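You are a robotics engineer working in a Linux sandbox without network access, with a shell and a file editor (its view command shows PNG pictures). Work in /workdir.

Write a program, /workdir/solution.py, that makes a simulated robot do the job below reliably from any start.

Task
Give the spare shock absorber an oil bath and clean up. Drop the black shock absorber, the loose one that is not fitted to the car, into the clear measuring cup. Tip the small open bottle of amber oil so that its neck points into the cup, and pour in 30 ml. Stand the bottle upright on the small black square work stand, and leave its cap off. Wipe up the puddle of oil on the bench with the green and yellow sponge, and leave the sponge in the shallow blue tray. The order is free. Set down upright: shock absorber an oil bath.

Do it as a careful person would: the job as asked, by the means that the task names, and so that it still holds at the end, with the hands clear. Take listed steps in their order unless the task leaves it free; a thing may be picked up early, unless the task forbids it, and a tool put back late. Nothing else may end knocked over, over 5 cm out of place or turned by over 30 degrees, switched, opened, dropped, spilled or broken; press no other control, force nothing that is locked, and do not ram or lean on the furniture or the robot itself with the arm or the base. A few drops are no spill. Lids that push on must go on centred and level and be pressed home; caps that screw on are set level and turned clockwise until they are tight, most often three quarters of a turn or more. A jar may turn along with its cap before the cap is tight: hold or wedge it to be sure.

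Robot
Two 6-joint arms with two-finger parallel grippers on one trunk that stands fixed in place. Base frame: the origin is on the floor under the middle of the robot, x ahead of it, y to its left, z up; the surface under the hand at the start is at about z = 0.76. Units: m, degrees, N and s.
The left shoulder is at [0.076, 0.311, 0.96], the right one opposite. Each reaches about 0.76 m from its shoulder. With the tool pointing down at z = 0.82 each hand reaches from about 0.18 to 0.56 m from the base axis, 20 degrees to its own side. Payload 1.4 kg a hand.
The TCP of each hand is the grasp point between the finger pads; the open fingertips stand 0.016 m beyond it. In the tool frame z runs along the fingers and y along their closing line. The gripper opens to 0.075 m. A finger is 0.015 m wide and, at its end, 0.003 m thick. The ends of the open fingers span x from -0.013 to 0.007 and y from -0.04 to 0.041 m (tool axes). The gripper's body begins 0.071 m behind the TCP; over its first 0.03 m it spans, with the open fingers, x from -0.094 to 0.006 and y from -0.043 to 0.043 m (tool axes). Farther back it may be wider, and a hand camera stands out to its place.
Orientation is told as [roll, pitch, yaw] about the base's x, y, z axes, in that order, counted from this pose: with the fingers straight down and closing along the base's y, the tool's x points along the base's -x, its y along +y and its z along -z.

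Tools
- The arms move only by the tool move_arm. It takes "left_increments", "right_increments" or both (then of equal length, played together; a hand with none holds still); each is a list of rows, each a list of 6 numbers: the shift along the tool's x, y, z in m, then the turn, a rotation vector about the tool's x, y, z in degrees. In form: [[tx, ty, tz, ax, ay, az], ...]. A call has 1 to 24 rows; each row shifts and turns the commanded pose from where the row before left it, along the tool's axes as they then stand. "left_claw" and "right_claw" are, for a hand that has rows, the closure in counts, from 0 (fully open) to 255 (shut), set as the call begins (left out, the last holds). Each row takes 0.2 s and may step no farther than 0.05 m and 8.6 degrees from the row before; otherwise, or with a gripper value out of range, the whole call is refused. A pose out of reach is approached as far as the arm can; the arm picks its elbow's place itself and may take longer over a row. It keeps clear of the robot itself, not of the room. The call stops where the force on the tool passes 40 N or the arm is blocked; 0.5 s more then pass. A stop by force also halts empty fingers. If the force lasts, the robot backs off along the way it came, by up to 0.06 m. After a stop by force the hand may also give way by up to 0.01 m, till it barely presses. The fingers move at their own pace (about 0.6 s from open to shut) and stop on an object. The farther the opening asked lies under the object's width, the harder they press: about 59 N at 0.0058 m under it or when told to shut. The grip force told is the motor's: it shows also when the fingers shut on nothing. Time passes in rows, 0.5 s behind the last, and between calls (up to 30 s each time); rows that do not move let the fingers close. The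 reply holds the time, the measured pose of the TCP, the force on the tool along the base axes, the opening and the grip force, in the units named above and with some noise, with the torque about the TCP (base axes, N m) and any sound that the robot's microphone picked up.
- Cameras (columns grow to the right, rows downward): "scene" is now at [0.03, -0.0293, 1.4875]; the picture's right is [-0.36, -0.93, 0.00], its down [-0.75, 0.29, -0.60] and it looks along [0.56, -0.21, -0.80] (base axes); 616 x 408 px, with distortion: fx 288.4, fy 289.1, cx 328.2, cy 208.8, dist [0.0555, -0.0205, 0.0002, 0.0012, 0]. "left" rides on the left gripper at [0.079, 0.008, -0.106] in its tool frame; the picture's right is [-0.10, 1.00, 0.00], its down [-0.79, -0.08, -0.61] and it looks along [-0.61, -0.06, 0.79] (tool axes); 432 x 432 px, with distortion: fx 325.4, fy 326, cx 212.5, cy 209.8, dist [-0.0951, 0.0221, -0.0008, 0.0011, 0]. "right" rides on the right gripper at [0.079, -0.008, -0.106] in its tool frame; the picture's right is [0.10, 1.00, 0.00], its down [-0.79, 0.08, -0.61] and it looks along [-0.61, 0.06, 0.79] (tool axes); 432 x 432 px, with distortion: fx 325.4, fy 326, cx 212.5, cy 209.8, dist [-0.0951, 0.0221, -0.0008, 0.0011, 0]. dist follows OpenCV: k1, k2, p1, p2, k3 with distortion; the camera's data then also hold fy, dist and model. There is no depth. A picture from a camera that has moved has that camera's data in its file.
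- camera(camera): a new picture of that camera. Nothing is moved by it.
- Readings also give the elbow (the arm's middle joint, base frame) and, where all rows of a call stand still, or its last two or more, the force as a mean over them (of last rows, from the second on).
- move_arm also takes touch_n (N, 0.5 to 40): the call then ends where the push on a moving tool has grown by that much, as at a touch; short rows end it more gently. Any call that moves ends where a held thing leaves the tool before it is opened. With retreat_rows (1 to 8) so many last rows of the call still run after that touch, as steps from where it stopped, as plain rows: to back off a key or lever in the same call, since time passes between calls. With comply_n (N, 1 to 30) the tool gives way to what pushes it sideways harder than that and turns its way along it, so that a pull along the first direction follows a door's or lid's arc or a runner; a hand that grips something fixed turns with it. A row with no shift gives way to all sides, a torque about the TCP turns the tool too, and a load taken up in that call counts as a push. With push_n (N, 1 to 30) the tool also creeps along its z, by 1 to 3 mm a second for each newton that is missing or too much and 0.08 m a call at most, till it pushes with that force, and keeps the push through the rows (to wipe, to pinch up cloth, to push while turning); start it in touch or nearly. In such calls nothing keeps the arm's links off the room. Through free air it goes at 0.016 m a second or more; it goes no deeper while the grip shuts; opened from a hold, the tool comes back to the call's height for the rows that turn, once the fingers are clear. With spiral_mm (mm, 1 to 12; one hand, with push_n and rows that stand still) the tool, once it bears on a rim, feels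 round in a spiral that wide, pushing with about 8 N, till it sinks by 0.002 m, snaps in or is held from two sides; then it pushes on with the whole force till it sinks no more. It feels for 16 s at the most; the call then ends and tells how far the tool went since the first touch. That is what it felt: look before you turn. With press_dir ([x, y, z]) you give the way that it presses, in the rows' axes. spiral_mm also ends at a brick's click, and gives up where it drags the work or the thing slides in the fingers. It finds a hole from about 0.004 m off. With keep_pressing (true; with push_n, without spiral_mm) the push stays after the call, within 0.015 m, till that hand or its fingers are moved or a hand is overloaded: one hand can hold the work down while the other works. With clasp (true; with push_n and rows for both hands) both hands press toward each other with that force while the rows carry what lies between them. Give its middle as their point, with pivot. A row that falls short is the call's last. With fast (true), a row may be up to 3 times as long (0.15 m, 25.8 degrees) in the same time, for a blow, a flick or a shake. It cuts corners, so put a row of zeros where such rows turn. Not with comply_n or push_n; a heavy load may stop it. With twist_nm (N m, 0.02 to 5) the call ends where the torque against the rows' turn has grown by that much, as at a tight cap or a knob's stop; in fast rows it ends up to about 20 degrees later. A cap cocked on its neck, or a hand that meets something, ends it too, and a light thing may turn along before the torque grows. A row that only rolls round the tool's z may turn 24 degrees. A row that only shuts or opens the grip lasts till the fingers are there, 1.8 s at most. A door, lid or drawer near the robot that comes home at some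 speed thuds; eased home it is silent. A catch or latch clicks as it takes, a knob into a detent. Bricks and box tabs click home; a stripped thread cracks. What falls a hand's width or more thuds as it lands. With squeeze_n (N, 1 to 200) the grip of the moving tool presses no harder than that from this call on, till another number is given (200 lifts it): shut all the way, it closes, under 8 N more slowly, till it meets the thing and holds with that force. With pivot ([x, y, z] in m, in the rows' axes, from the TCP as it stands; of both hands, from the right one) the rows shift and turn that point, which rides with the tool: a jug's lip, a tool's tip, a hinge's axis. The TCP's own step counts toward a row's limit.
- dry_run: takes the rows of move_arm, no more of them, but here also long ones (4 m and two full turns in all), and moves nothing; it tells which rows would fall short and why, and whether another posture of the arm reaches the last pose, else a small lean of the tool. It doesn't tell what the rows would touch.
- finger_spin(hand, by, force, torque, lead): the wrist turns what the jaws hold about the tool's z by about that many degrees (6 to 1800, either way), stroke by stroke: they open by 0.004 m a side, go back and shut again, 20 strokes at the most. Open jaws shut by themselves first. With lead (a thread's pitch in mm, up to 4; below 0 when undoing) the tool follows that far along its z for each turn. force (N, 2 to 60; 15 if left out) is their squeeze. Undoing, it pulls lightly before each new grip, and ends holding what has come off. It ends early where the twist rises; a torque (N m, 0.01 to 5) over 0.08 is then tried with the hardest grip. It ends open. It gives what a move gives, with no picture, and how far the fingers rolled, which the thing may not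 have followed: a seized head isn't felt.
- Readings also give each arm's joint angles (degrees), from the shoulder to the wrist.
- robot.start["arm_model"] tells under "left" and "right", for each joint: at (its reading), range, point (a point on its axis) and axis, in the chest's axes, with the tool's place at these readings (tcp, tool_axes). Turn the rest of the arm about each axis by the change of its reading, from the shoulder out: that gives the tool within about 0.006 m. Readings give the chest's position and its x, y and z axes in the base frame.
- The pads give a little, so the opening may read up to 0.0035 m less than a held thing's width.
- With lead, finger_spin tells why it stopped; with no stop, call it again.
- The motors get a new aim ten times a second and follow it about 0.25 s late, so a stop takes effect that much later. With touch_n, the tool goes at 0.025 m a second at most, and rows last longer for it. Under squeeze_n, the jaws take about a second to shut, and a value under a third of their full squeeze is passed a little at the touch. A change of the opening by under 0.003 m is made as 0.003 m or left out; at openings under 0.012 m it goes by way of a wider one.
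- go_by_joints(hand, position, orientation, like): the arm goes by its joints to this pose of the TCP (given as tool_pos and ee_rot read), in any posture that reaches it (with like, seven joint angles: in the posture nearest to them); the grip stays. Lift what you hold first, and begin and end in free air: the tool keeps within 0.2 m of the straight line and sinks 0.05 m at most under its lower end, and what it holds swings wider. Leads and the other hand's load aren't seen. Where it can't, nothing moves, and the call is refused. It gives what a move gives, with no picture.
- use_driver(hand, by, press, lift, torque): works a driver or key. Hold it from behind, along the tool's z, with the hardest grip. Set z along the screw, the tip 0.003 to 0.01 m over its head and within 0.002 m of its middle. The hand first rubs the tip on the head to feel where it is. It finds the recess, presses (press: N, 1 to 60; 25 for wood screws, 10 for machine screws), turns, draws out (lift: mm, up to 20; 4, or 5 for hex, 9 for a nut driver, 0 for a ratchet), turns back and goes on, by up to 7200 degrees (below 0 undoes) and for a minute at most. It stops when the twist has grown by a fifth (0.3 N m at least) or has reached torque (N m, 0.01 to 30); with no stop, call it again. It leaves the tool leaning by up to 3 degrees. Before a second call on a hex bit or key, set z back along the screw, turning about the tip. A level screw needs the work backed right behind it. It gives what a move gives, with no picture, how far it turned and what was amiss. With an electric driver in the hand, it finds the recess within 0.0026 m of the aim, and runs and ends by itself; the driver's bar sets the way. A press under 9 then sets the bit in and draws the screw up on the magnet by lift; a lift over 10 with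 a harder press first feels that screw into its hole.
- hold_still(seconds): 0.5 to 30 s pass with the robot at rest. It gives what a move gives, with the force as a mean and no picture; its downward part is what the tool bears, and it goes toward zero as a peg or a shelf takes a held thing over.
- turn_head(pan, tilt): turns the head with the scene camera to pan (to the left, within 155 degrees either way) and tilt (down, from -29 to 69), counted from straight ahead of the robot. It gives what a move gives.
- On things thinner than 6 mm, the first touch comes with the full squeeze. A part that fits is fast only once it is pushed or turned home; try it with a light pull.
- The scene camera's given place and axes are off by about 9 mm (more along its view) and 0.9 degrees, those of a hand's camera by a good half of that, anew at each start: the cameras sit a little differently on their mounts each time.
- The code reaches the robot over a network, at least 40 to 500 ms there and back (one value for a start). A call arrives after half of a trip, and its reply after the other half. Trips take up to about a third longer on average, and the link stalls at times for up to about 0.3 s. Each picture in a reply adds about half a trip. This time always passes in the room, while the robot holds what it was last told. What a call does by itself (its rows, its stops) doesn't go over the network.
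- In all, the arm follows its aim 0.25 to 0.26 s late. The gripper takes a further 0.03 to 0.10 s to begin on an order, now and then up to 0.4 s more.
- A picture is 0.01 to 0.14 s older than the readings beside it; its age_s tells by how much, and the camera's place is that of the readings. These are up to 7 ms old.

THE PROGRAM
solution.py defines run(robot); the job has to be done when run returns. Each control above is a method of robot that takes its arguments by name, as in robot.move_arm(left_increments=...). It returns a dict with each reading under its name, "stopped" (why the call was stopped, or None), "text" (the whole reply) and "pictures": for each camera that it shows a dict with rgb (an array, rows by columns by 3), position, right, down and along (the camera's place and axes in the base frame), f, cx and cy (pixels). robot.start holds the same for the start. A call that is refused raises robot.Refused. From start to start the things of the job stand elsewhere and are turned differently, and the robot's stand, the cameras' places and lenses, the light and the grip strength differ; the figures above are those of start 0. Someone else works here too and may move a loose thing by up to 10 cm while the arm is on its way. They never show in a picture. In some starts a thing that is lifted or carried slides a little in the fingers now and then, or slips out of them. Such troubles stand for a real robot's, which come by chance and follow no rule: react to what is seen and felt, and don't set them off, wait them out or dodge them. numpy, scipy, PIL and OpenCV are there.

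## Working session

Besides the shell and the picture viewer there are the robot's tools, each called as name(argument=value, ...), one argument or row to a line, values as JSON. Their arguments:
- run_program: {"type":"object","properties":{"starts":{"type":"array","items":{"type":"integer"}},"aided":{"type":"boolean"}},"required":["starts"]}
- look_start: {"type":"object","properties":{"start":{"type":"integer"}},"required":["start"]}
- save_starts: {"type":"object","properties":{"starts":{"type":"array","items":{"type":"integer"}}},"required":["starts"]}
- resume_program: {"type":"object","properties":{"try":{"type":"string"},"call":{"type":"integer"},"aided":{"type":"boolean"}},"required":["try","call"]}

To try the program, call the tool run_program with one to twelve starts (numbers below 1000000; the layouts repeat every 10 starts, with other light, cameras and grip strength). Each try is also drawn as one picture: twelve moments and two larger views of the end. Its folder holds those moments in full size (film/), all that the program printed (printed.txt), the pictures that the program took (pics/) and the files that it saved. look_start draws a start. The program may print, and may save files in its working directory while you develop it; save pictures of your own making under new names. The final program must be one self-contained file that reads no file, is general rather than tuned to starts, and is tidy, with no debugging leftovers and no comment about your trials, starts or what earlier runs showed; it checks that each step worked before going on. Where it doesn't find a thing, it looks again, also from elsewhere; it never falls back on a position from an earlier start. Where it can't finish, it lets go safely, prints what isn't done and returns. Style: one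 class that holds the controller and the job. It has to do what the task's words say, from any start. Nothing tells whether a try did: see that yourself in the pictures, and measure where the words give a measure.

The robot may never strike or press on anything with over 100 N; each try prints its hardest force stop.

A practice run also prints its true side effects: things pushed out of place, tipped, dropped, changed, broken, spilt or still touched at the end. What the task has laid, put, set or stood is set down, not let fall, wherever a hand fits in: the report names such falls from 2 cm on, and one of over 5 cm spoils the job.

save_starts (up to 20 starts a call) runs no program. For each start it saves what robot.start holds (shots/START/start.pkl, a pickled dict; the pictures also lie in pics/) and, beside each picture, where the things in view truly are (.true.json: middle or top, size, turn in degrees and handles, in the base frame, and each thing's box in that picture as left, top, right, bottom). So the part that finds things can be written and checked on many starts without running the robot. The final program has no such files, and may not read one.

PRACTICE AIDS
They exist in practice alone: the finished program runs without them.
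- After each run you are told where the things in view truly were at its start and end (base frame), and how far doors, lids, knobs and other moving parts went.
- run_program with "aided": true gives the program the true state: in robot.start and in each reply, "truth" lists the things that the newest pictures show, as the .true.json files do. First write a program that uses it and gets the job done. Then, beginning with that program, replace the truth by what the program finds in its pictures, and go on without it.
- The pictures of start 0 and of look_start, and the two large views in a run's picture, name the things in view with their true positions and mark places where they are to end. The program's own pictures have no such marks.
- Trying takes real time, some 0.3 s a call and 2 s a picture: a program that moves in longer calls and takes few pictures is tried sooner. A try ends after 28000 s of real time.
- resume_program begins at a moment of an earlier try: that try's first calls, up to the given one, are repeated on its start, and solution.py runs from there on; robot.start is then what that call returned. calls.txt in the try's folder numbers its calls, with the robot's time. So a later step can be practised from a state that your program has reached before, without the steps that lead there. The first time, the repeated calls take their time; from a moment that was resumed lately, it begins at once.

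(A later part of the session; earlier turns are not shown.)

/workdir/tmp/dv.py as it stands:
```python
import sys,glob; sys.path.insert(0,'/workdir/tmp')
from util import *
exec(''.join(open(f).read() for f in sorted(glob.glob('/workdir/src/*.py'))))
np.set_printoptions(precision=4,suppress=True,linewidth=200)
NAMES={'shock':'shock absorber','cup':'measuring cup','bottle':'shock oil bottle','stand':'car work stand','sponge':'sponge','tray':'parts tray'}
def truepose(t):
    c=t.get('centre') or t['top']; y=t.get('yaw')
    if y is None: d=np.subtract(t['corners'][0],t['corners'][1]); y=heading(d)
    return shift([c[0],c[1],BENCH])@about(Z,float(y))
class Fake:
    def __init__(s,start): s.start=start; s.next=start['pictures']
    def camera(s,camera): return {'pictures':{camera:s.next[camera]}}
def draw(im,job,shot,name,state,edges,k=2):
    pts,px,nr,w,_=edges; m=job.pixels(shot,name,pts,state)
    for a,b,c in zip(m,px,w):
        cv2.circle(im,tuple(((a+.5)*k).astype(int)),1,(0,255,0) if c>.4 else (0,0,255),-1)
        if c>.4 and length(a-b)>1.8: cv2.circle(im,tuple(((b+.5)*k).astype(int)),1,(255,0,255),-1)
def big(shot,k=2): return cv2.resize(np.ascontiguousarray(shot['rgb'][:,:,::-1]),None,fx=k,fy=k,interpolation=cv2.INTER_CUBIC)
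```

```bash
cd /workdir && cat src/50_job.py src/98_note.py dev/hooks.py
```

```text
    # ---------------------------------------------------------------- looking

    def look(self, camera, needed=None):
        """Take a picture with a hand's camera and fit all that it shows.

        A needed thing has to be there, unless the head camera has twice found it in place since.
        """
        shot = self.shoot(camera)
        self.see(shot, self.load(camera) or camera, stray=0.01 if self.load(camera) else 0)
        for name in self.anchor:
            if name != needed and name not in self.holder and name not in self.support.values():
                self.see(shot, name, stray=0.005, least=0.65)
        if needed:
            expected = self.spot(needed)
            if not self.see(shot, needed):
                self.misses[needed] += 1
                if self.misses[needed] < 3:
                    raise RuntimeError(f"the {needed} is not where it was expected")
            if length(self.spot(needed) - expected) > 0.02:
                raise RuntimeError(f"the {needed} has been moved")
        return shot

    def find_puddle(self, shot):
        """Note the largest patch of oil that lies on bare bench; later on, what is left of it."""
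        self.hide(shot, None, self.anchor)
        xs, ys = np.arange(.30, .78, .003), np.arange(-.35, .40, .003)
        spots = np.stack(grid(xs, ys, [BENCH]), -1).reshape(len(xs), len(ys), 3)
        oil, bare = (self.sample(self.masked(shot, name), self.pixels(shot, None, spots)) for name in ("oil", "bench"))
        near = self.puddle is None or length(spots - self.puddle.mean(0)) < 0.08
        labels, count = ndimage.label(ndimage.binary_opening((oil > 0.5) & near, np.ones((3, 3))))
        for patch in sorted((labels == label + 1 for label in range(count)), key=np.sum, reverse=True):
            around = np.abs(ndimage.distance_transform_edt(~patch) - 5) < 2
            self.note("patch", patch.sum(), spots[patch].mean(0), (bare[around] < 0.5).mean())
            if (bare[around] < 0.5).mean() < 0.25:
                self.puddle = spots[patch]
                self.done.discard("wipe")
                return

    def survey(self):
        """Clear the head camera's view and find all that is still needed, from elsewhere if need be."""
        for side in ("right", "left"):
            self.park(side)
        wanted = {name for step in STEPS if step not in self.done for name in STEPS[step][0]}
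        missing = [name for name in SHAPES if name in wanted and name not in self.holder]
        for camera, aim, within in (("scene", (0, 55), .14), ("scene", (15, 48), .25), ("scene", (-15, 60), 1),
                                    ("left", (.52, .15), 1), ("right", (.52, -.10), 1)):
            if camera == "scene":
                self.reading = self.robot.turn_head(pan=aim[0], tilt=aim[1])
            elif self.load(camera):
                continue
            else:
                self.travel(camera, self.viewpoint(camera, np.r_[aim, BENCH], 0.22))
            shot = self.shoot(camera)
            missing = [name for name in missing
                       if not (name in self.anchor and self.see(shot, name, stray=0.01, least=0.55))
                       and not self.search(shot, name, within)]
            self.find_puddle(shot)
            if camera in SIDES:
                self.park(camera)
            if not missing and self.puddle is not None:
                return

    def calibrate(self):
        """Look at the things from several sides with each hand, which shows up the arms' errors."""
        for side, names in (("left", ("cup", "stand", "bottle")), ("right", ("tray", "sponge"))):
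            middle = np.mean([self.spot(name) for name in names], 0)
            for swing in (35, -35):
                self.travel(side, self.viewpoint(side, middle, 0.2, swing))
                self.look(side)
            if side == "left":
                self.look_into_cup()
                self.park(side)

    def look_into_cup(self):
        self.travel("left", self.viewpoint("left", self.spot("cup") + 0.03 * Z, 0.13))
        return self.look("left")

    # ---------------------------------------------------------------- handling

    def set_free(self, name):
        """Believe that a thing which has left the fingers rests on what lies below it."""
        pose, below, height = self.pose(name), None, BENCH
        for support, top in (("stand", STAND_TOP), ("tray", TRAY_FLOOR)):
            if support in self.anchor and (np.abs(place(np.linalg.inv(self.pose(support)) @ pose)[:2])
                                           < FOOTPRINTS[support][:2]).all():
                below, height = support, BENCH + top
        self.assume(name, shift(np.r_[place(pose)[:2], height]) @ about(Z, heading(pose[:3, 0])), below, 0.2)

    def fetch(self, name):
        """Take a thing unless it is held already, looking at it anew on the way there."""
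        side = ARM[name]
        if self.load(side) == name:
            return
        self.put_back(side)
        least, most, wide, asked, squeeze = GRIPS[name]
        way = {"bottle": self.plan_bottle, "shock": self.plan_shock, "sponge": self.plan_sponge}[name]()
        self.travel(side, self.pose(name) @ way[0])
        for stage in way[1:]:
            self.look(side, name)
            if self.opening(side) > wide + 0.005:
                self.grip(side, wide)
            self.move(side, self.pose(name) @ stage, 0.3)
        self.settle(side, self.pose(name) @ way[-1])
        self.note("grasping", name)
        self.grip(side, asked, squeeze)
        if not least < self.opening(side) < most or self.reading[side + "_grip_force"] < 2:
            raise RuntimeError(f"the fingers missed the {name}")
        tool, pose = self.tool(side), self.pose(name)
        askew = heading(tool[:3, 1]) - heading(pose[:3, 1])
        centre = place(np.linalg.inv(pose) @ tool) - place(way[-1]) * (1, 1, 0)
        pose = pose @ about(Z, askew) @ along(Y, place(about(Z, -askew) @ shift(centre))[1])
        self.assume(name, pose, side, 0.15)
        self.origin[name] = pose
        self.move(side, self.eased(side, along(Z, 0.04) @ tool), 0.3)
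        self.look(side)

    def release(self, side, opening=OPEN):
        self.note("releasing", self.load(side))
        self.set_free(self.load(side))
        self.grip(side, opening)

    def set_down(self, side, goal):
        """Lower what the hand holds until it stands at the tool's goal, let go and back off."""
        self.move(side, along(Z, 0.010) @ goal, 0.25)
        self.settle(side, along(Z, 0.010) @ goal)
        self.move(side, along(Z, -0.003) @ goal, 0.12)
        self.release(side)
        self.move(side, self.eased(side, goal @ along(Z, -0.06)), 0.4)

    def put_back(self, side):
        """Return what a hand holds, if anything, to the place it was taken from."""
        name = self.load(side)
        if name:
            goal = self.origin[name] @ self.grasp_of(name)
            self.travel(side, self.eased(side, along(Z, 0.03) @ goal))
            self.set_down(side, goal)

    def carry(self, name, target, options, height):
        """Bring a thing above its target, looking at that on the way; returns the cheapest option."""
        side = ARM[name]
        self.fetch(name)
        poses, cost = options(self.grasp_of(name))
        goal = poses[self.cheapest(cost, f"reach the {target}")].reshape(-1, 4, 4)[0]
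        self.travel(side, self.vantage(side, target, goal))
        self.look(side, target)
        poses, cost = options(self.grasp_of(name))
        choice = self.cheapest(cost, f"reach the {target}")
        hover = along(Z, height) @ poses[choice].reshape(-1, 4, 4)[0]
        self.travel(side, hover)
        self.settle(side, hover, 0.003)
        self.look(side)
        return options(self.grasp_of(name))[0][choice]

    # ---------------------------------------------------------------- the job

    def wipe(self):
        if self.puddle is None:
            raise RuntimeError("the puddle has not been found")
        self.done.discard("stow_sponge")
        self.fetch("sponge")
        stroke = self.plan_stroke(self.puddle)
        self.travel("right", along(Z, 0.03) @ stroke[0])
        pressed = along(Z, -0.003) @ stroke
        self.move("right", pressed[0], 0.25)
        self.follow("right", np.r_[pressed, pressed[::-1], pressed], 0.4)
        self.rise("right", 0.04)
        self.look("right")

    def stow_sponge(self):
        run = self.carry("sponge", "tray", self.tray_options, 0.0)
        self.move("right", run[1], 0.2)
        self.follow("right", np.r_[self.line(run[1], run[2]), self.line(run[2], run[3])], 0.2)
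        self.release("right")
        self.move("right", self.eased("right", self.tool("right") @ along(Z, -0.10)), 0.4)
        self.look("right", "sponge")
        lying = apply(np.linalg.inv(self.pose("tray")) @ self.pose("sponge"), slab(.090, .060, .008, [(0, 0)]))
        self.note("lying", lying[:, 2].min(), lying[:, 2].max(), lying.mean(0))
        if lying[:, 2].max() > TRAY_RIM - 0.005 or length(lying.mean(0)[:2]) > 0.012:
            raise RuntimeError("the sponge does not lie flat in the tray")

    def pour(self):
        self.fetch("bottle")
        azimuth, spin, watch = self.plan_pour()
        self.travel("left", self.pouring(azimuth, spin, np.array(READY))[0])
        self.travel("right", watch)
        self.look("right", "cup")
        try:
            self.dose((azimuth, spin))
        finally:
            if self.load("left"):
                self.tip((azimuth, spin), READY)
        self.park("right")

    def stand_bottle(self):
        self.set_down("left", self.carry("bottle", "stand", self.stand_options, 0.025))
        self.look("left", "bottle")
        if self.support.get("bottle") != "stand":
            raise RuntimeError("the bottle is beside the work stand")

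    def bathe_shock(self):
        if self.support.get("shock") != "cup":
            goal = self.carry("shock", "cup", self.bath_options, 0.05)
            self.move("left", goal, 0.2)
            self.release("left", self.opening("left") + 0.012)
            self.assume("shock", self.pose("cup"), "cup", 0)
            self.move("left", goal @ along(Z, -0.02) @ along(X, -0.03), 0.3)
            self.grip("left", OPEN)
        shot = self.look_into_cup()
        inside = np.zeros(shot["gripper"].shape, np.uint8)
        self.fill(inside, self.pixels(shot, "cup", rings([(CUP_FLOOR, CUP_BORE), (0.04, CUP_BORE)])))
        share = self.material(shot, "black")[inside > 0].mean()
        self.note("bathed", share)
        if share < 0.05:
            self.support.pop("shock")
            raise RuntimeError("the shock absorber is not to be seen in the cup")

    def regroup(self):
        """Open the empty hands, take the arms out of the way and look at the bench again."""
        for side in SIDES:
            if not self.load(side) and self.opening(side) < OPEN - 0.003:
                self.grip(side, OPEN)
            if not self.load(side) and place(self.tool(side))[2] < 0.92:
                self.rise(side, 0.06)
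        self.survey()

    def attempt(self, action, *arguments):
        try:
            action(*arguments)
            return True
        except (RuntimeError, self.robot.Refused) as trouble:
            print(f"{action.__name__}: {trouble}")
            return False

    def run(self):
        self.attempt(self.regroup)
        if not self.attempt(self.calibrate):
            self.attempt(self.regroup)
        tries = dict.fromkeys(STEPS, TRIES)
        while step := next((step for step in STEPS if step not in self.done and tries[step]), None):
            tries[step] -= 1
            if self.attempt(getattr(self, step)):
                self.done.add(step)
            if step not in self.done or not self.holder:
                self.attempt(self.regroup)
        for side in SIDES:
            self.attempt(self.put_back, side)
            self.attempt(self.park, side)
        for step, (_, amiss) in STEPS.items():
            if step not in self.done:
                print(f"Not done: {amiss}.")
    def note(self, *a):
        pass


import pickle, time, traceback
np.set_printoptions(precision=4,suppress=True,linewidth=200)
NAMES={'shock':'shock absorber','cup':'measuring cup','bottle':'shock oil bottle','stand':'car work stand','sponge':'sponge','tray':'parts tray'}
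def P(*a):
    with open('out.txt','a') as f: print(*a,file=f)
class Spy:
    def __init__(s,robot): s.r=robot; s.start=robot.start; s.Refused=robot.Refused; s.truth={}; s.take(robot.start); s.pics=[]
    def take(s,r):
        for t in r.get('truth',[]) or []: s.truth[t['name']]=dict(t,t=r.get('t'))
        return r
    def camera(s,camera):
        r=s.take(s.r.camera(camera=camera)); s.pics.append(dict(r['pictures'][camera],camera=camera)); return r
    def __getattr__(s,n): return lambda **k: s.take(getattr(s.r,n)(**k))
class Dev(OilBath):
    def __init__(s,robot):
        s.log=[]; s.info={}; super().__init__(Spy(robot))
    def slim(s): return {a:b for a,b in s.reading.items() if a not in('pictures','text','arm_model','truth')}
    def snap(s): return pickle.loads(pickle.dumps(dict(state=s.state,cov=s.cov.astype(np.float64),anchor=s.anchor,holder=s.holder,reading=s.slim(),posture=s.posture,white=s.white,truth=s.robot.truth,done=s.done,support=s.support,misses=s.misses,puddle=s.puddle,poured=s.poured)))
    def err(s,name):
        t=s.robot.truth.get(NAMES.get(name))
        if not t or name not in s.anchor: return ''
        c={'shock':.008,'cup':.03,'bottle':.054,'stand':.05,'sponge':.016,'tray':.01}[name]; T=s.pose(name)
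        c=.025 if name=='stand' and t.get('centre') else c; e=(place(T@along(Z,c))-(t.get('centre') or t['top']))*1000; o='e(%.0f %.0f %.0f)'%tuple(e)
        if name in('tray','shock') and name not in s.holder: o+=' y%.0f'%((heading(T[:3,0])-t['yaw']+90)%180-90)
        if name=='bottle' and name in s.holder: o+=' t%.0f/%s'%(s.tilt(),t.get('tilt'))
        return o
    def shoot(s,camera):
        sn=s.snap(); sh=super().shoot(camera); sh['i']=len(s.robot.pics)-1; s.log.append(('shoot',sh['i'],sn)); P(f"#{sh['i']} {camera} t={s.reading['t']}"); return sh
    def see(s,shot,name,stray=0.025,least=0.4):
        s.info={}; ok=super().see(shot,name,stray,least); s.log.append(('see',shot['i'],name,stray,least,ok))
        if s.info or least<.5: P('    ',name,'ok' if ok else 'NO',' '.join(f'{k}{v:.2f}' for k,v in s.info.items()),s.err(name))
        return ok
    def assume(s,name,pose,holder=None,size=1.0):
        if size!=1.0: s.log.append(('assume',name,pose,holder,size,s.slim()))
        super().assume(name,pose,holder,size)
    def search(s,shot,name,within):
        keep=dict(s.anchor),dict(s.support),s.state.copy(),s.cov.copy(); ok=super().search(shot,name,within); t=s.robot.truth.get(NAMES[name])
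        if t:
            c=t.get('centre') or t['top']
            if not ok or length(s.spot(name)[:2]-c[:2])>.045: P('  SEARCH WRONG',name,ok,c)
        return ok
    def note(s,k,*a):
        if k=='see': s.info.update(q=a[4],s=a[5])
        elif k=='unmoved': s.info['u']=a[0]
        elif k=='search': P('  search',a[0],a[1][0],next((g for g in a[1] if length(g[1]-a[1][0][1])>.03),None))
        elif k=='sent':
            s.log.append(('sent',a[0],a[1],s.slim(),s.load(a[0]),dict(s.robot.truth)))
            if s.reading['stopped']: P('  STOPPED',s.reading['stopped'])
        elif k in('grasping','releasing'):
            t=s.robot.truth.get(NAMES[a[0]],{}); side=ARM[a[0]]; P(' ',k,a[0],s.err(a[0]),t.get('centre'),t.get('tilt'),'tool',place(s.tool(side)),'open',s.opening(side),s.reading[side+'_contact_force'])
        else: P(' ',k,*[np.round(x,4) if not isinstance(x,str) else x for x in a])
    def attempt(s,step,*a):
        def wrapped(*a):
            P('==',step.__name__,*a,s.reading['t'])
            try: step(*a)
            except Exception as e: P('  TROUBLE',repr(e)); raise
        wrapped.__name__=step.__name__
        return super().attempt(wrapped,*a)
def run(robot):
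    job=JOB(robot)
    try: job.run()
    except Exception: P(traceback.format_exc()); print(traceback.format_exc()[-600:])
    P('end',job.reading['t'],job.offsets('left'),job.offsets('right'))
    pickle.dump(dict(start=robot.start,log=job.log,pics=job.robot.pics),open('log.pkl','wb'))
AID=True
JOB=Dev
```

```bash
cd /workdir && cat runs/016_start30/out.txt | cut -c1-200
```

```text
== regroup 0.0
#0 scene t=8.3
  search tray (0.99, array([ 0.592, -0.188])) (0.16, array([ 0.8325, -0.3869]))
     tray ok q1.00 s0.11 u0.11 e(27 1 0) y0
  search sponge (0.9, array([ 0.448, -0.132])) (0.34, array([ 0.7263, -0.1214]))
     sponge ok q0.97 s0.37 u0.37 e(22 3 0)
  search stand (0.86, array([0.6411, 0.1046])) (0.3, array([0.8563, 0.0224]))
     stand ok q0.88 s0.07 u0.07 e(24 3 0)
  search shock (0.82, array([0.3883, 0.1158])) (0.37, array([ 0.7778, -0.3242]))
     shock ok q0.90 s0.13 u0.13 e(20 2 0) y-9
  search bottle (0.86, array([ 0.6053, -0.0553])) (0.44, array([ 0.7297, -0.1944]))
     bottle ok q0.95 s0.05 u0.05 e(23 2 0)
  search cup (0.81, array([0.5242, 0.1521])) (0.49, array([ 0.6159, -0.0554]))
     cup ok q0.83 s0.03 u0.03 e(23 4 0)
  patch 287 [0.4598 0.0441 0.76  ] 0.0
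== calibrate 8.3
#1 left t=15.2
     left ok q0.69 s3.35 u3.30 
     stand NO q0.58 s2.85 e(25 4 0)
     bottle ok q0.84 s2.26 u2.43 e(23 -2 0)
     cup ok q0.74 s0.40 u7.31 e(12 -0 0)
#2 left t=19.4
     left ok q0.87 s0.66 u0.64 
     sponge ok q0.97 s0.46 u0.52 e(12 -1 0)
     stand ok q0.70 s1.04 u4.25 e(6 -1 0)
     bottle NO q0.45 s0.49 e(10 -3 0)
     cup ok q0.75 s0.05 u2.41 e(7 -4 0)
#3 left t=22.6
     left ok q0.91 s0.11 u0.11 
     tray ok q0.89 s0.44 u0.71 e(10 -4 0) y1
     stand NO q0.51 s0.45 e(7 -3 0)
     cup NO q0.45 s0.42 e(7 -5 0)
#4 right t=30.8
     right ok q0.87 s4.49 u4.48 
     tray ok q0.98 s1.92 u1.63 e(11 -2 0) y0
     sponge ok q1.00 s3.08 u3.21 e(14 -4 0)
     stand ok q0.89 s1.44 u5.22 e(8 -0 0)
     shock ok q0.97 s0.42 u6.93 e(8 -5 0) y-5
     bottle ok q0.85 s0.11 u3.56 e(8 -0 0)
#5 right t=35.1
     right ok q0.87 s0.15 u0.15 
     tray ok q0.97 s0.22 u1.51 e(9 1 0) y0
     sponge ok q0.98 s0.85 u1.00 e(9 0 0)
     bottle ok q0.93 s0.06 u0.92 e(8 0 0)
== wipe 35.1
#6 right t=37.8
     right ok q0.79 s0.17 u0.17 
     tray ok q0.98 s0.19 u0.12 e(9 2 0) y0
     bottle NO q0.52 s0.42 e(9 0 0)
     sponge ok q0.98 s0.73 u2.93 e(8 -0 0)
#7 right t=40.8
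     right ok q0.90 s0.10 u0.10 
     tray ok q0.95 s0.47 u1.04 e(8 1 0) y0
     sponge ok q0.97 s0.88 u1.34 e(8 -0 0)
  grasping sponge e(8 -0 0) [0.422, -0.133, 0.776] None tool [ 0.4263 -0.1324  0.7891] open 0.0749 [-3.3, -1.9, 1.2]
#8 right t=46.8
     sponge ok q0.80 s0.43 u6.47 e(10 -0 -2)
     tray ok q0.87 s0.70 u0.99 e(8 1 0) y0
#9 right t=59.5
     sponge ok q0.72 s0.55 u1.09 e(9 2 1)
     stand ok q0.73 s0.45 u2.30 e(8 1 0)
     shock NO q0.50 s0.17 e(7 -3 0) y-5
== stow_sponge 59.5
#10 right t=63.7
     sponge ok q0.72 s0.09 u0.55 e(9 -1 -2)
     tray ok q0.91 s0.85 u0.75 e(8 1 0) y0
#11 right t=66.3
     sponge ok q0.73 s0.46 u0.32 e(9 -0 -2)
     shock ok q0.99 s0.77 u0.62 e(7 -3 0) y-5
     bottle NO q0.49 s0.66 e(8 -0 0)
  releasing sponge e(8 -0 -4) [0.563, -0.191, 0.792] None tool [ 0.5694 -0.1963  0.8075] open 0.0409 [-6.6, -1.9, 1.6]
#12 right t=79.8
     right ok q0.88 s0.15 u0.15 
     stand ok q0.96 s0.13 u0.46 e(8 0 0)
     bottle NO q0.37 s0.71 e(8 -0 0)
     cup ok q0.79 s0.14 u1.44 e(8 1 0)
     sponge ok q0.80 s2.96 u14.36 e(7 -8 12)
  lying 0.0183 0.0268 [-0.0113  0.0006  0.0226]
  TROUBLE RuntimeError('the sponge does not lie flat in the tray')
== regroup 79.8
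#13 scene t=88.0
     tray NO q0.40 s0.03 e(10 5 0) y2
  search tray (0.08, array([ 0.5273, -0.1611])) None
  SEARCH WRONG tray False [0.562, -0.191, 0.77]
     sponge ok q1.00 s0.57 u10.94 e(8 -2 5)
     stand ok q0.88 s0.01 u0.13 e(7 1 0)
     shock ok q0.89 s0.07 u0.62 e(6 -3 0) y-5
     bottle ok q0.96 s0.02 u0.04 e(8 1 0)
     cup ok q0.83 s0.01 u0.06 e(8 1 0)
#14 scene t=90.1
     tray NO q0.49 s0.02 e(10 4 0) y2
  search tray (0.1, array([ 0.527 , -0.1618])) (0.06, array([ 0.5577, -0.1757]))
  SEARCH WRONG tray False [0.562, -0.191, 0.77]
#15 scene t=92.3
     tray NO q0.43 s0.07 e(10 4 0) y2
  search tray (0.13, array([ 0.7622, -0.3989])) (0.09, array([0.8299, 0.1511]))
  SEARCH WRONG tray False [0.562, -0.191, 0.77]
#16 left t=96.7
     tray ok q0.74 s0.03 u0.61 e(10 5 0) y2
== stow_sponge 100.8
#17 right t=104.7
     right ok q0.85 s0.05 u0.05 
     stand ok q0.84 s0.12 u1.12 e(7 2 0)
     shock ok q0.70 s0.35 u1.35 e(7 -2 0) y-6
     bottle NO q0.42 s0.21 e(8 1 0)
     cup ok q0.81 s0.04 u0.33 e(8 1 0)
     sponge ok q0.98 s0.68 u5.74 e(8 -3 5)
#18 right t=107.7
     right ok q0.86 s0.10 u0.10 
     stand ok q0.96 s0.39 u0.56 e(7 2 0)
     shock NO q0.47 s0.85 e(6 -2 0) y-6
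     bottle NO q0.49 s1.27 e(8 1 0)
     cup ok q0.84 s0.13 u0.34 e(8 1 0)
     sponge ok q0.99 s0.03 u11.23 e(8 -3 4)
  grasping sponge e(8 -3 4) [0.562, -0.191, 0.787] None tool [ 0.5709 -0.2005  0.806 ] open 0.0749 [7.0, 1.3, -0.7]
#19 right t=117.4
     sponge ok q0.81 s0.77 u16.28 e(9 3 -2)
     stand ok q0.97 s0.08 u0.67 e(7 1 0)
     shock ok q0.85 s0.18 u1.13 e(7 -2 0) y-6
     bottle NO q0.52 s0.03 e(8 1 0)
#20 right t=119.8
     sponge ok q0.70 s0.07 u0.90 e(9 1 -2)
     tray ok q0.95 s0.76 u2.63 e(10 5 0) y1
#21 right t=122.1
     sponge ok q0.71 s0.03 u0.12 e(10 5 -3)
     shock ok q0.99 s0.86 u0.50 e(7 -1 0) y-5
     bottle NO q0.57 s0.08 e(8 1 0)
  releasing sponge e(7 4 -5) [0.563, -0.194, 0.792] None tool [ 0.5685 -0.1994  0.8141] open 0.0406 [-2.1, -0.7, 1.7]
#22 right t=135.6
     right ok q0.90 s0.07 u0.07 
     stand ok q0.97 s0.07 u0.28 e(7 2 0)
     bottle ok q0.77 s0.05 u1.07 e(8 1 0)
     cup ok q0.84 s0.02 u0.51 e(8 2 0)
     sponge ok q0.96 s2.07 u14.05 e(8 -5 8)
  lying 0.0131 0.0252 [-0.0119 -0.0004  0.0191]
  TROUBLE RuntimeError('the sponge does not lie flat in the tray')
== regroup 135.6
#23 scene t=143.8
     tray NO q0.52 s0.08 e(12 8 0) y1
  search tray (0.11, array([ 0.5231, -0.1681])) (0.05, array([ 0.5532, -0.1784]))
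  SEARCH WRONG tray False [0.561, -0.194, 0.77]
     sponge ok q1.00 s0.28 u4.37 e(8 -1 3)
     stand ok q0.89 s0.01 u0.11 e(7 2 0)
     shock ok q0.92 s0.04 u0.36 e(7 -1 0) y-6
     bottle ok q0.93 s0.02 u0.05 e(8 1 0)
     cup ok q0.83 s0.01 u0.06 e(8 2 0)
#24 scene t=145.9
     tray NO q0.46 s0.04 e(11 8 0) y1
  search tray (0.12, array([ 0.5577, -0.1941])) (0.1, array([ 0.5194, -0.1838]))
  SEARCH WRONG tray False [0.561, -0.194, 0.77]
#25 scene t=148.1
     tray NO q0.44 s0.13 e(11 8 0) y1
  search tray (0.14, array([ 0.7622, -0.3988])) (0.12, array([ 0.8246, -0.2561]))
  SEARCH WRONG tray False [0.561, -0.194, 0.77]
#26 left t=152.4
     tray ok q0.74 s0.05 u5.47 e(11 8 0) y1
== stow_sponge 156.5
#27 right t=160.3
     right ok q0.83 s0.01 u0.01 
     stand ok q0.95 s0.62 u1.22 e(7 2 0)
     shock ok q0.79 s0.29 u0.49 e(7 -1 0) y-6
     bottle NO q0.45 s0.80 e(8 1 0)
     cup ok q0.87 s0.04 u0.26 e(8 2 0)
     sponge ok q0.98 s0.25 u2.05 e(8 -2 4)
#28 right t=163.4
     right ok q0.86 s0.03 u0.03 
     stand ok q0.96 s0.61 u0.32 e(7 2 0)
     shock NO q0.45 s0.33 e(7 -1 0) y-6
     bottle NO q0.37 s1.23 e(8 1 0)
     cup ok q0.89 s0.05 u0.49 e(8 2 0)
     sponge ok q0.99 s0.02 u3.42 e(8 -2 4)
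  grasping sponge e(8 -2 4) [0.562, -0.195, 0.787] None tool [ 0.569  -0.2056  0.8028] open 0.0746 [-0.4, 0.1, -1.3]
#29 right t=170.8
     sponge ok q0.81 s0.50 u10.32 e(9 2 0)
     stand ok q0.97 s0.15 u0.28 e(8 2 0)
     shock ok q0.82 s0.34 u0.45 e(8 -1 0) y-6
     bottle NO q0.56 s0.01 e(8 1 0)
#30 right t=173.3
     sponge ok q0.72 s0.29 u2.03 e(9 -1 -1)
     tray ok q0.98 s0.20 u9.22 e(10 9 0) y-0
#31 right t=176.8
     sponge ok q0.76 s0.18 u0.35 e(10 3 -0)
     shock ok q0.99 s0.62 u0.99 e(8 -0 0) y-5
     bottle NO q0.39 s0.23 e(8 1 0)
  releasing sponge e(7 4 -4) [0.564, -0.194, 0.792] None tool [ 0.5693 -0.198   0.8117] open 0.0403 [-4.7, -1.6, 1.1]
#32 right t=190.4
     right ok q0.87 s0.08 u0.08 
     stand ok q0.98 s0.03 u0.14 e(8 2 0)
     bottle NO q0.36 s0.44 e(8 1 0)
     cup ok q0.84 s0.17 u0.44 e(8 2 0)
     sponge ok q0.67 s3.15 u6.77 e(8 11 -8)
  lying 0.0069 0.0116 [0.0032 0.0043 0.0093]
== regroup 190.4
#33 scene t=198.4
     stand ok q0.89 s0.01 u0.09 e(8 1 0)
     shock ok q0.92 s0.04 u0.28 e(8 -1 0) y-6
     bottle ok q0.97 s0.02 u0.03 e(8 1 0)
     cup ok q0.81 s0.01 u0.04 e(9 2 0)
== pour 198.4
#34 left t=204.5
     left ok q0.71 s0.07 u0.07 
     sponge NO q0.59 s2.53 e(8 11 -8)
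     bottle ok q0.91 s0.43 u1.92 e(9 -0 0)
#35 left t=207.3
     left ok q0.68 s0.03 u0.03 
     sponge NO q0.54 s2.25 e(8 10 -8)
     bottle ok q0.91 s0.32 u0.70 e(9 -0 0)
  grasping bottle e(9 -0 0) [0.584, -0.058, 0.814] 0 tool [ 0.5939 -0.0586  0.8147] open 0.0749 [-4.9, 3.4, 1.1]
  STOPPED stopped in row 6 (left hand): the held thing left the tool; the commanded pose is now the measured one
  TROUBLE RuntimeError('the bottle slipped from the fingers')
== regroup 215.4
#36 scene t=225.7
     stand ok q0.89 s0.01 u0.07 e(9 0 0)
     shock ok q0.92 s0.03 u0.20 e(8 -1 0) y-6
     bottle ok q0.93 s0.07 u0.91 e(10 -2 0)
     cup ok q0.81 s0.00 u0.03 e(10 1 0)
== pour 225.7
#37 left t=232.0
     left ok q0.82 s0.11 u0.11 
     sponge NO q0.61 s1.72 e(8 10 -8)
     bottle ok q0.92 s0.07 u0.64 e(8 -2 0)
#38 left t=234.7
     left ok q0.69 s0.04 u0.04 
     sponge NO q0.57 s1.91 e(8 10 -8)
     bottle ok q0.91 s0.05 u0.06 e(8 -2 0)
  grasping bottle e(8 -2 0) [0.583, -0.053, 0.814] 0 tool [ 0.5914 -0.0551  0.8167] open 0.0749 [-4.0, 4.5, 1.2]
#39 left t=242.0
     bottle ok q0.90 s0.02 u0.39 e(10 -2 2) t0/1
     sponge NO q0.59 s2.35 e(8 10 -8)
  pour plan -120.0 -15.0 [0.1207 0.0551 0.0423 0.0285 0.0212 0.0248] 90.0 0.38 16.0 0.1273 0.0371 25.4856
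#40 right t=253.0
     right ok q0.65 s0.01 u0.01 
     stand ok q0.82 s0.99 u2.18 e(9 1 0)
     shock ok q0.72 s0.16 u0.64 e(9 -1 0) y-6
     cup ok q0.95 s0.06 u0.59 e(10 2 0)
#41 right t=253.0
     cup ok q0.95 s0.03 u0.37 e(10 2 0)
#42 left t=253.0
     bottle ok q0.68 s0.10 u3.52 e(6 -1 -2) t35/35
     sponge NO q0.16 s0.84 e(8 10 -8)
     stand ok q0.73 s0.06 u0.48 e(9 0 0)
     shock ok q0.78 s0.15 u3.73 e(9 -1 0) y-7
     cup ok q0.68 s0.29 u0.81 e(9 1 0)
#43 right t=257.2
     cup ok q0.93 s0.04 u0.13 e(9 1 0)
  pulse 56.0 60.0 0 0.0 0.0
#44 left t=257.2
     bottle ok q0.86 s0.31 u4.73 e(7 -1 -2) t46/46
     stand NO q0.54 s0.37 e(9 1 0)
     shock ok q0.80 s0.19 u1.14 e(9 -0 0) y-8
#45 right t=260.5
     cup ok q0.92 s0.01 u0.04 e(10 1 0)
  pulse 60.0 64.0 0 0.0 0.0
#46 left t=260.5
     bottle ok q0.84 s0.04 u1.63 e(7 -1 -2) t50/50
     stand NO q0.62 s0.49 e(9 1 0)
     shock ok q0.79 s0.09 u0.34 e(9 -0 0) y-8
#47 right t=263.8
     cup ok q0.88 s0.00 u0.04 e(10 1 0)
  pulse 64.0 68.0 0 0.0 0.0
#48 left t=263.8
     bottle ok q0.83 s0.01 u0.91 e(7 -1 -2) t53/54
     stand NO q0.56 s0.30 e(9 1 0)
     shock NO q0.62 s0.07 e(9 -0 0) y-8
#49 right t=267.0
     cup ok q0.85 s0.01 u0.20 e(10 1 0)
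  pulse 68.0 72.0 0 0.0 0.0
#50 left t=267.0
     bottle ok q0.78 s2.03 u0.16 e(7 -0 -2) t57/58
     stand NO q0.55 s0.36 e(9 1 0)
#51 right t=270.2
     cup ok q0.82 s0.01 u0.12 e(10 1 0)
  pulse 72.0 76.0 0 0.0 0.0
#52 left t=270.2
     bottle ok q0.75 s1.98 u0.18 e(7 0 -3) t61/62
     stand NO q0.65 s0.35 e(9 1 0)
#53 right t=273.4
     cup ok q0.80 s0.00 u0.02 e(10 1 0)
  pulse 76.0 80.0 0 0.0 0.0
#54 left t=273.4
     bottle ok q0.76 s1.87 u0.15 e(7 -0 -3) t65/66
     stand NO q0.65 s0.27 e(9 1 0)
#55 right t=276.5
     cup ok q0.88 s0.05 u0.16 e(10 1 0)
  level 0.0015 [ 0.6233 -1.1626] 0.7703 -0.0573
  pulse 80.0 84.0 0 1.9246 1.9246
#56 left t=276.5
     bottle ok q0.76 s1.71 u0.16 e(8 -0 -2) t69/71
     stand ok q0.69 s0.57 u2.30 e(9 0 0)
#57 right t=280.5
     cup ok q0.77 s0.15 u0.27 e(10 1 0)
  level 0.0218 [ 0.5349 -0.776 ] 0.9093 -0.1316
  pulse 83.0377 100.5849 0 29.9238 31.8484
== stand_bottle 287.6
#58 left t=295.0
     bottle ok q0.80 s0.01 u0.64 e(10 0 1) t20/21
     stand ok q0.78 s1.00 u0.50 e(9 0 0)
#59 left t=298.3
     bottle ok q0.76 s0.01 u0.49 e(12 5 1) t0/1
  releasing bottle e(10 2 0) t1/1 [0.619, 0.096, 0.864] 1 tool [0.6307 0.0982 0.8661] open 0.0426 [0.3, 0.1, 2.2]
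#60 left t=305.6
     left ok q0.72 s0.01 u0.01 
     bottle ok q0.82 s0.29 u0.41 e(9 1 0)
== regroup 305.6
#61 scene t=314.0
     shock ok q0.92 s0.01 u0.06 e(9 -1 0) y-8
     cup ok q0.76 s0.01 u0.04 e(10 1 0)
== bathe_shock 314.0
#62 left t=321.8
     left ok q0.56 s0.04 u0.04 
     shock ok q0.83 s0.09 u10.03 e(7 -1 0) y-8
#63 left t=325.9
     left ok q0.46 s0.04 u0.04 
     shock ok q0.70 s0.01 u0.55 e(7 -1 0) y-8
  grasping shock e(7 -1 0) y-8 [0.368, 0.114, 0.768] 0 tool [0.3542 0.1063 0.7795] open 0.0396 [-1.4, 0.7, 0.6]
#64 left t=335.6
     shock ok q0.48 s0.05 u0.37 e(7 -0 1)
#65 left t=340.7
     shock ok q0.51 s0.06 u0.30 e(4 3 -1)
     sponge ok q0.74 s2.09 u41.96 e(16 6 -2)
     bottle ok q0.80 s0.84 u1.18 e(8 2 0)
     cup ok q0.90 s0.03 u3.23 e(7 2 0)
#66 left t=343.5
     shock NO q0.37 s0.23 e(7 0 -1)
     sponge NO q0.51 s0.49 e(20 3 1)
     bottle ok q0.86 s0.03 u3.04 e(8 1 0)
     cup ok q0.83 s0.06 u0.71 e(7 2 0)
  releasing shock e(7 2 -0) [0.504, 0.142, 0.803] 78 tool [0.5098 0.1496 0.8261] open 0.0152 [-0.2, -0.2, 2.0]
#67 left t=355.1
     left ok q0.93 s0.03 u0.03 
     shock NO q0.26 s0.24 e(3 1 -21) y37
     bottle NO q0.26 s0.14 e(8 1 0)
  bathed 0.2035
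== regroup 355.1
#68 scene t=362.9
== put_back left 362.9
== park left 362.9
== put_back right 362.9
== park right 362.9
end 362.9 [ 0.9379 -0.1947  0.3904 -1.3726 -1.6757  1.9643] [-0.196  -0.0977 -0.1399 -1.4806  0.6811 -0.7986]
```

```bash
cd /workdir && for i in 0 1 2 3 4 5 6 7 8 9; do echo "--- $i"; grep -E "pulse|pour plan|^end" runs/016_start3$i/out.txt | cut -c1-170; done; cat tmp/rp.py tmp/seq.py tmp/ed.py; ls runs/016_start30
```

```text
--- 0
  pour plan -120.0 -15.0 [0.1207 0.0551 0.0423 0.0285 0.0212 0.0248] 90.0 0.38 16.0 0.1273 0.0371 25.4856
  pulse 56.0 60.0 0 0.0 0.0
  pulse 60.0 64.0 0 0.0 0.0
  pulse 64.0 68.0 0 0.0 0.0
  pulse 68.0 72.0 0 0.0 0.0
  pulse 72.0 76.0 0 0.0 0.0
  pulse 76.0 80.0 0 0.0 0.0
  pulse 80.0 84.0 0 1.9246 1.9246
  pulse 83.0377 100.5849 0 29.9238 31.8484
end 362.9 [ 0.9379 -0.1947  0.3904 -1.3726 -1.6757  1.9643] [-0.196  -0.0977 -0.1399 -1.4806  0.6811 -0.7986]
--- 1
  pour plan 60.0 0.0 [0.1211 0.0557 0.043  0.0291 0.0178 0.0199] 100.0 0.38 16.0 0.1111 0.0339 25.383
  pulse 56.0 60.0 0 0.0 0.0
  pulse 60.0 64.0 0 0.0 0.0
  pulse 64.0 68.0 0 0.0 0.0
  pulse 68.0 72.0 0 0.0 0.0
  pulse 72.0 76.0 0 0.0 0.0
  pulse 76.0 80.0 0 0.0 0.0
  pulse 80.0 84.0 0 0.2592 0.2592
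  pulse 84.0 88.0 0 7.3703 7.6295
  pulse 86.4568 100.4383 0 23.805 31.4345
end 567.7 [ 1.3409  0.5547  0.0502  2.8505  1.3144 -3.5953] [0.1765 0.3767 0.0811 0.1561 1.7402 0.0364]
--- 2
  pour plan 90.0 15.0 [0.1207 0.0551 0.0423 0.0285 0.02   0.0233] 20.0 0.34 16.0 0.1172 0.0411 24.0099
  pulse 56.0 60.0 0 0.0 0.0
  pulse 60.0 64.0 0 0.0 0.0
  pulse 64.0 68.0 0 0.0 0.0
  pulse 68.0 72.0 0 0.0 0.0
  pulse 72.0 76.0 0 0.0 0.0
  pulse 76.0 80.0 0 0.0 0.0
  pulse 80.0 84.0 0 0.0 0.0
  pulse 84.0 88.0 0 0.7076 0.7076
  pulse 87.6462 105.954 0 34.3662 35.0738
end 208.1 [ 0.2624  0.0105  0.3283  1.6146 -0.6615 -0.4044] [ 0.4552  0.5418  0.0291  1.6865 -2.9811 -0.0241]
--- 3
  pour plan -120.0 -15.0 [0.1207 0.0551 0.0423 0.0285 0.0198 0.023 ] 100.0 0.34 16.0 0.11 0.0392 24.985
  pour plan 60.0 15.0 [0.1207 0.0551 0.0423 0.0285 0.0194 0.0227] 100.0 0.38 16.0 0.1223 0.0386 25.0957
  pulse 56.0 60.0 0 0.0 0.0
  pulse 60.0 64.0 0 0.0 0.0
  pulse 64.0 68.0 0 0.0 0.0
  pulse 68.0 72.0 0 0.0 0.0
  pulse 72.0 76.0 0 0.0 0.0
  pulse 76.0 80.0 0 0.0 0.0
  pulse 80.0 84.0 0 0.0 0.0
  pulse 84.0 88.0 0 0.0 0.0
  pulse 88.0 92.0 0 0.0 0.0
  pulse 92.0 96.0 0 4.9532 4.9532
  pulse 93.6511 108.0 0 22.3148 27.2679
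  pulse 101.0893 102.7969 0 7.427 34.6949
end 485.3 [-0.6533  0.042  -0.0661  0.9811 -0.7144  4.3521] [ 1.206   0.8719 -1.272   2.5478 -4.7978 -1.6209]
--- 4
  pour plan -120.0 -30.0 [0.121  0.0556 0.0429 0.029  0.0293 0.0397] 90.0 0.34 16.0 0.1173 0.055 27.8695
  pulse 56.0 60.0 0 0.0 0.0
  pulse 60.0 64.0 0 0.0 0.0
  pulse 64.0 68.0 0 0.0 0.0
  pulse 68.0 72.0 0 0.0 0.0
  pulse 72.0 76.0 0 0.0 0.0
  pulse 76.0 80.0 0 0.0 0.0
  pulse 80.0 84.0 0 3.6448 3.6448
  pulse 82.1776 98.6496 0 29.191 32.8358
end 271.6 [-0.6739  0.2538 -0.2308  1.0764  4.0568  2.1852] [ 0.7058  0.2848 -0.3056 -0.1439 -0.6553 -2.9921]
--- 5
  pour plan -90.0 -30.0 [0.121  0.0623 0.0429 0.0342 0.0295 0.0329] 20.0 0.38 16.0 0.1112 0.0356 27.7527
  pulse 56.0 60.0 0 0.0 0.0
  pulse 60.0 64.0 0 0.0 0.0
  pulse 64.0 68.0 0 0.0 0.0
  pulse 68.0 72.0 0 0.0 0.0
  pulse 72.0 76.0 0 0.0 0.0
  pulse 76.0 80.0 0 0.0 0.0
  pulse 80.0 84.0 0 0.0 0.0
  pulse 84.0 88.0 0 0.0 0.0
  pulse 88.0 92.0 0 0.0 0.0
  pour plan -90.0 -30.0 [0.121  0.0618 0.0429 0.0349 0.0321 0.0357] 20.0 0.38 16.0 0.1128 0.0371 28.3631
  pour plan -90.0 -30.0 [0.121  0.0618 0.0429 0.0349 0.0321 0.0357] 20.0 0.38 16.0 0.1128 0.0371 28.3631
  pour plan -90.0 -30.0 [0.121  0.0618 0.0429 0.0349 0.0321 0.0357] 20.0 0.38 16.0 0.1128 0.0371 28.3631
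  pour plan -90.0 -30.0 [0.121  0.0618 0.0429 0.0349 0.0321 0.0357] 20.0 0.38 16.0 0.1128 0.0371 28.3631
  pour plan -90.0 -30.0 [0.121  0.0618 0.0429 0.0349 0.0321 0.0357] 20.0 0.38 16.0 0.1128 0.0371 28.3631
end 327.2 [ 0.5219  0.1273 -0.1222  2.2106 -1.1918  1.025 ] [-0.3497  0.175   0.699   2.1961 -0.7411 -0.5574]
--- 6
  pour plan 75.0 15.0 [0.1207 0.0551 0.0423 0.0285 0.0174 0.0204] 10.0 0.34 16.0 0.1101 0.0399 23.4645
  pulse 56.0 60.0 0 0.0 0.0
  pulse 60.0 64.0 0 0.0 0.0
  pulse 64.0 68.0 0 0.0 0.0
  pulse 68.0 72.0 0 0.0 0.0
  pulse 72.0 76.0 0 0.0 0.0
  pulse 76.0 80.0 0 0.0 0.0
  pulse 80.0 84.0 0 0.0 0.0
  pulse 84.0 88.0 0 0.0 0.0
  pulse 88.0 92.0 0 3.1414 3.1414
  pulse 90.4293 107.216 0 11.0254 14.1668
  pulse 101.7033 108.0 1 16.748 30.9147
end 350.7 [ 1.698   0.3754 -0.2806  0.8862  0.5102 -2.2055] [ 0.8321 -0.5012  0.6011 -2.724  -0.0338 -1.3634]
--- 7
  pour plan -120.0 -15.0 [0.1207 0.0551 0.0423 0.0285 0.0204 0.0236] 100.0 0.34 16.0 0.1099 0.039 24.1476
  pulse 56.0 60.0 0 0.0 0.0
  pulse 60.0 64.0 0 0.0 0.0
  pulse 64.0 68.0 0 0.0 0.0
  pulse 68.0 72.0 0 0.0 0.0
  pulse 72.0 76.0 0 0.0 0.0
  pulse 76.0 80.0 0 0.0 0.0
  pulse 80.0 84.0 0 1.7371 1.7371
  pulse 83.1315 100.7958 0 30.265 32.002
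end 271.1 [-0.5335  0.0652  0.2282  1.0063  0.8878  0.0743] [ 0.4004 -0.0254  0.127   1.7116 -1.9453 -1.9699]
--- 8
  pour plan -105.0 -15.0 [0.1207 0.0551 0.0423 0.0285 0.0189 0.0222] 90.0 0.38 16.0 0.113 0.0406 24.9998
  pulse 56.0 60.0 0 0.0 0.0
  pulse 60.0 64.0 0 0.0 0.0
  pulse 64.0 68.0 0 0.0 0.0
  pulse 68.0 72.0 0 0.0 0.0
  pulse 72.0 76.0 0 0.0 0.0
  pulse 76.0 80.0 0 0.0 0.0
  pulse 80.0 84.0 0 0.0 0.0
  pulse 84.0 88.0 0 2.6206 2.6206
  pulse 86.6897 103.8018 0 29.1233 31.7439
end 366.9 [ 0.088  -0.7021  1.0297 -0.6001  0.1123 -1.435 ] [-0.9367  0.4903  0.097   1.101   0.6384  3.3686]
--- 9
  pour plan -105.0 -15.0 [0.1207 0.0551 0.0423 0.0285 0.0214 0.025 ] 90.0 0.38 16.0 0.1096 0.0403 25.7075
  pulse 56.0 60.0 0 0.0 0.0
  pulse 60.0 64.0 0 0.0 0.0
  pulse 64.0 68.0 0 0.0 0.0
  pulse 68.0 72.0 0 0.0 0.0
  pulse 72.0 76.0 0 0.0 0.0
  pulse 76.0 80.0 0 0.0 0.0
  pulse 80.0 84.0 0 0.0 0.0
  pulse 84.0 88.0 0 6.7773 6.7773
  pulse 86.2591 100.7733 0 25.128 31.9053
end 548.6 [ 0.5867  0.1932 -0.111   0.3148 -0.3889  0.7793] [ 0.4497  0.2121 -0.0965 -0.1452 -0.2581 -3.3878]
"""replay: python tmp/rp.py RUN i,j,k [names] [k] [crop] -> tmp/a.png"""
from dv import *
import pickle,copy
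class R(OilBath):
    im=None; k=2
    def note(s,k,*a):
        if k=='see':
            s.last=a
            if s.im is not None: draw(s.im,s,a[0],a[1],a[2],a[3],s.k)
_c={}
def load(run):
    if run not in _c: _c[run]=pickle.load(open(glob.glob(f'/workdir/runs/{run}*/log.pkl')[0],'rb'))
    return _c[run]
def restore(run,i,cls=R):
    L=load(run); f=Fake(L['start']); j=cls(f)
    sn=copy.deepcopy(next(e[2] for e in L['log'] if e[0]=='shoot' and e[1]==i))
    for k in('state','cov','anchor','holder','reading','posture','white','done','support','misses','puddle','poured'):
        if k in sn: setattr(j,k,sn[k])
    for n in j.anchor: j.misses.setdefault(n,0)
    p=L['pics'][i]; f.next={p['camera']:p}; j.truth=sn['truth']
    return j,j.shoot(p['camera']),[e[2:] for e in L['log'] if e[0]=='see' and e[1]==i]
def tile(ims,cols):
    h=max(i.shape[0] for i in ims); w=max(i.shape[1] for i in ims)
    ims=[cv2.copyMakeBorder(i,0,h-i.shape[0],0,w-i.shape[1],cv2.BORDER_CONSTANT) for i in ims]
    while len(ims)%cols: ims.append(np.zeros_like(ims[0]))
    return np.vstack([np.hstack(ims[i:i+cols]) for i in range(0,len(ims),cols)])
if __name__=='__main__':
    ims=[]; names=sys.argv[2].split(',') if len(sys.argv)>2 and sys.argv[2]!='-' else None; K=float(sys.argv[3]) if len(sys.argv)>3 else 1.4
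    for spec in sys.argv[1].split('+'):
      run,idx=spec.split(':')
      for i in map(int,idx.split(',')):
        j,sh,sees=restore(run,i); j.k=K; im=big(sh,K)
        for name,stray,least,ok in sees:
            j.im=im if not names or name in names else None; j.last=None
            if name in j.anchor or name in SIDES:
                r=j.see(sh,name,stray,least)
                if j.im is not None: print(run,i,name,r,None if j.last is None else np.round(j.last[4:],2))
        if len(sys.argv)>4:
            c=j.pixels(sh,names[0],np.array([[0,0,FOOTPRINTS[names[0]][3]/2]]))[0]; w=int(sys.argv[4]); im=cv2.getRectSubPix(im,(int(w*K),int(w*K)),tuple(c*K))
        cv2.putText(im,f'{run} {i}',(5,15),0,.5,(255,255,0),1); ims.append(im)
    cv2.imwrite('/workdir/tmp/a.png',tile(ims,min(len(ims),max(1,int(1900/ims[0].shape[1])))))
"""python tmp/seq.py RUN t0 t1 names"""
from rp import *
L=load(sys.argv[1]); t0,t1=float(sys.argv[2]),float(sys.argv[3]); names=sys.argv[4].split(',')
j=R(Fake(L['start']))
for e in L['log']:
    if e[0]=='shoot': j.state=e[2]['state']
    if e[0]=='sent' and t0<=e[3]['t']<=t1:
        side=e[1]; r=j.reading=e[3]; T=j.tool(side); o=''
        for n in names:
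            t=e[5].get(NAMES.get(n,n))
            if t: o+=f" {n} {t.get('centre')} {t.get('yaw','')} {t.get('tilt','')}"
        print(r['t'],side[0],len(e[2]),place(T),'z',np.round(T[:3,2],2),'op',r[side+'_opening'],r[side+'_grip_force'],r[side+'_contact_force'],'zmin %.3f'%place(e[2])[:,2].min(),o)
def sub(f,a,b,n=1):
    f='/workdir/'+f; s=open(f).read(); assert s.count(a)>=1,(f,a); open(f,'w').write(s.replace(a,b,n))
def cut(f,a,b,new):
    """replace from a (incl.) up to b (excl.); b=None: to the end"""
    f='/workdir/'+f; s=open(f).read(); i=s.index(a); j=len(s) if b is None else s.index(b,i+1); open(f,'w').write(s[:i]+new+s[j:])
calls.txt
film
film.png
log.pkl
out.txt
pics
printed.txt
solution.py
```

```bash
cd /workdir && awk '/== pour/{f=1} f' runs/016_start35/out.txt | grep -v -E "^     (sponge|stand|shock|tray)" | cut -c1-170 | head -90
```

```text
== pour 156.2
#23 left t=162.2
     left ok q0.80 s0.12 u0.12 
     bottle ok q0.92 s0.66 u3.28 e(-6 -3 0)
#24 left t=165.2
     left ok q0.83 s0.12 u0.12 
     bottle ok q0.92 s0.41 u0.86 e(-6 -3 0)
  grasping bottle e(-6 -3 0) [0.655, 0.027, 0.814] 0 tool [0.6504 0.0229 0.819 ] open 0.075 [4.4, -1.1, -2.4]
#25 left t=176.4
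     bottle ok q0.88 s0.03 u0.96 e(-6 -3 3) t0/1
  pour plan -90.0 -30.0 [0.121  0.0623 0.0429 0.0342 0.0295 0.0329] 20.0 0.38 16.0 0.1112 0.0356 27.7527
#26 right t=189.5
     right ok q0.62 s0.04 u0.04 
     cup ok q0.83 s0.01 u0.87 e(-6 -2 0)
#27 right t=189.5
     cup ok q0.86 s0.01 u0.07 e(-6 -2 0)
#28 left t=189.5
     bottle ok q0.67 s0.08 u3.12 e(-6 -4 0) t34/32
     cup NO q0.62 s0.94 e(-6 -2 0)
#29 right t=193.0
     cup ok q0.83 s0.00 u0.05 e(-6 -2 0)
  pulse 56.0 60.0 0 0.0 0.0
#30 left t=193.0
     bottle ok q0.65 s0.27 u1.78 e(-6 -7 -1) t52/50
#31 right t=195.2
     cup ok q0.78 s0.01 u0.02 e(-6 -2 0)
  pulse 60.0 64.0 0 0.0 0.0
#32 left t=195.2
     bottle ok q0.68 s0.23 u1.01 e(-6 -6 -2) t52/50
#33 right t=197.4
     cup ok q0.78 s0.03 u0.04 e(-7 -2 0)
  pulse 64.0 68.0 0 0.0 0.0
#34 left t=197.4
     bottle ok q0.68 s0.19 u0.78 e(-6 -6 -2) t52/50
#35 right t=199.5
     cup ok q0.78 s0.00 u0.02 e(-7 -2 0)
  pulse 68.0 72.0 0 0.0 0.0
#36 left t=199.5
     bottle ok q0.66 s0.14 u0.64 e(-6 -6 -2) t51/50
#37 right t=201.7
     cup ok q0.78 s0.02 u0.04 e(-7 -2 0)
  pulse 72.0 76.0 0 0.0 0.0
#38 left t=201.7
     bottle ok q0.67 s0.10 u0.57 e(-7 -6 -1) t51/50
#39 right t=204.0
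     cup ok q0.84 s0.01 u0.03 e(-7 -2 0)
  pulse 76.0 80.0 0 0.0 0.0
#40 left t=204.0
     bottle ok q0.63 s0.02 u0.55 e(-6 -6 -1) t50/48
#41 right t=206.5
     cup ok q0.70 s0.26 u2.74 e(-8 -1 -1)
  pulse 80.0 84.0 0 0.0 0.0
#42 left t=206.5
     bottle ok q0.66 s0.02 u0.60 e(-7 -6 -2) t45/44
#43 right t=209.5
     cup ok q0.77 s0.22 u30.60 e(-3 -0 0)
  pulse 84.0 88.0 0 0.0 0.0
#44 left t=209.5
     bottle ok q0.75 s0.01 u1.95 e(-7 -6 -1) t37/36
#45 right t=212.5
     cup ok q0.30 s0.69 u10.58 e(-9 27 0)
  pulse 88.0 92.0 0 0.0 0.0
#46 left t=212.5
     bottle ok q0.69 s0.15 u0.54 e(-7 -6 1) t15/14
     cup NO q0.31 s0.40 e(-8 27 0)
#47 right t=215.5
     cup NO q0.24 s0.23 e(-8 28 0)
  TROUBLE RuntimeError('the cup cannot be read')
== regroup 217.1
  TROUBLE RuntimeError('the left arm was held back')
== pour 230.2
  pour plan -90.0 -30.0 [0.121  0.0618 0.0429 0.0349 0.0321 0.0357] 20.0 0.38 16.0 0.1128 0.0371 28.3631
  TROUBLE RuntimeError('the left arm was held back')
== regroup 232.9
  TROUBLE RuntimeError('the left arm was held back')
== pour 237.0
  pour plan -90.0 -30.0 [0.121  0.0618 0.0429 0.0349 0.0321 0.0357] 20.0 0.38 16.0 0.1128 0.0371 28.3631
  TROUBLE RuntimeError('the left arm was held back')
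== regroup 241.4
  TROUBLE RuntimeError('the left arm was held back')
== pour 245.3
  pour plan -90.0 -30.0 [0.121  0.0618 0.0429 0.0349 0.0321 0.0357] 20.0 0.38 16.0 0.1128 0.0371 28.3631
  TROUBLE RuntimeError('the left arm was held back')
== regroup 249.2
  TROUBLE RuntimeError('the left arm was held back')
== pour 253.2
  pour plan -90.0 -30.0 [0.121  0.0618 0.0429 0.0349 0.0321 0.0357] 20.0 0.38 16.0 0.1128 0.0371 28.3631
  TROUBLE RuntimeError('the left arm was held back')
== regroup 256.8
  TROUBLE RuntimeError('the left arm was held back')
```

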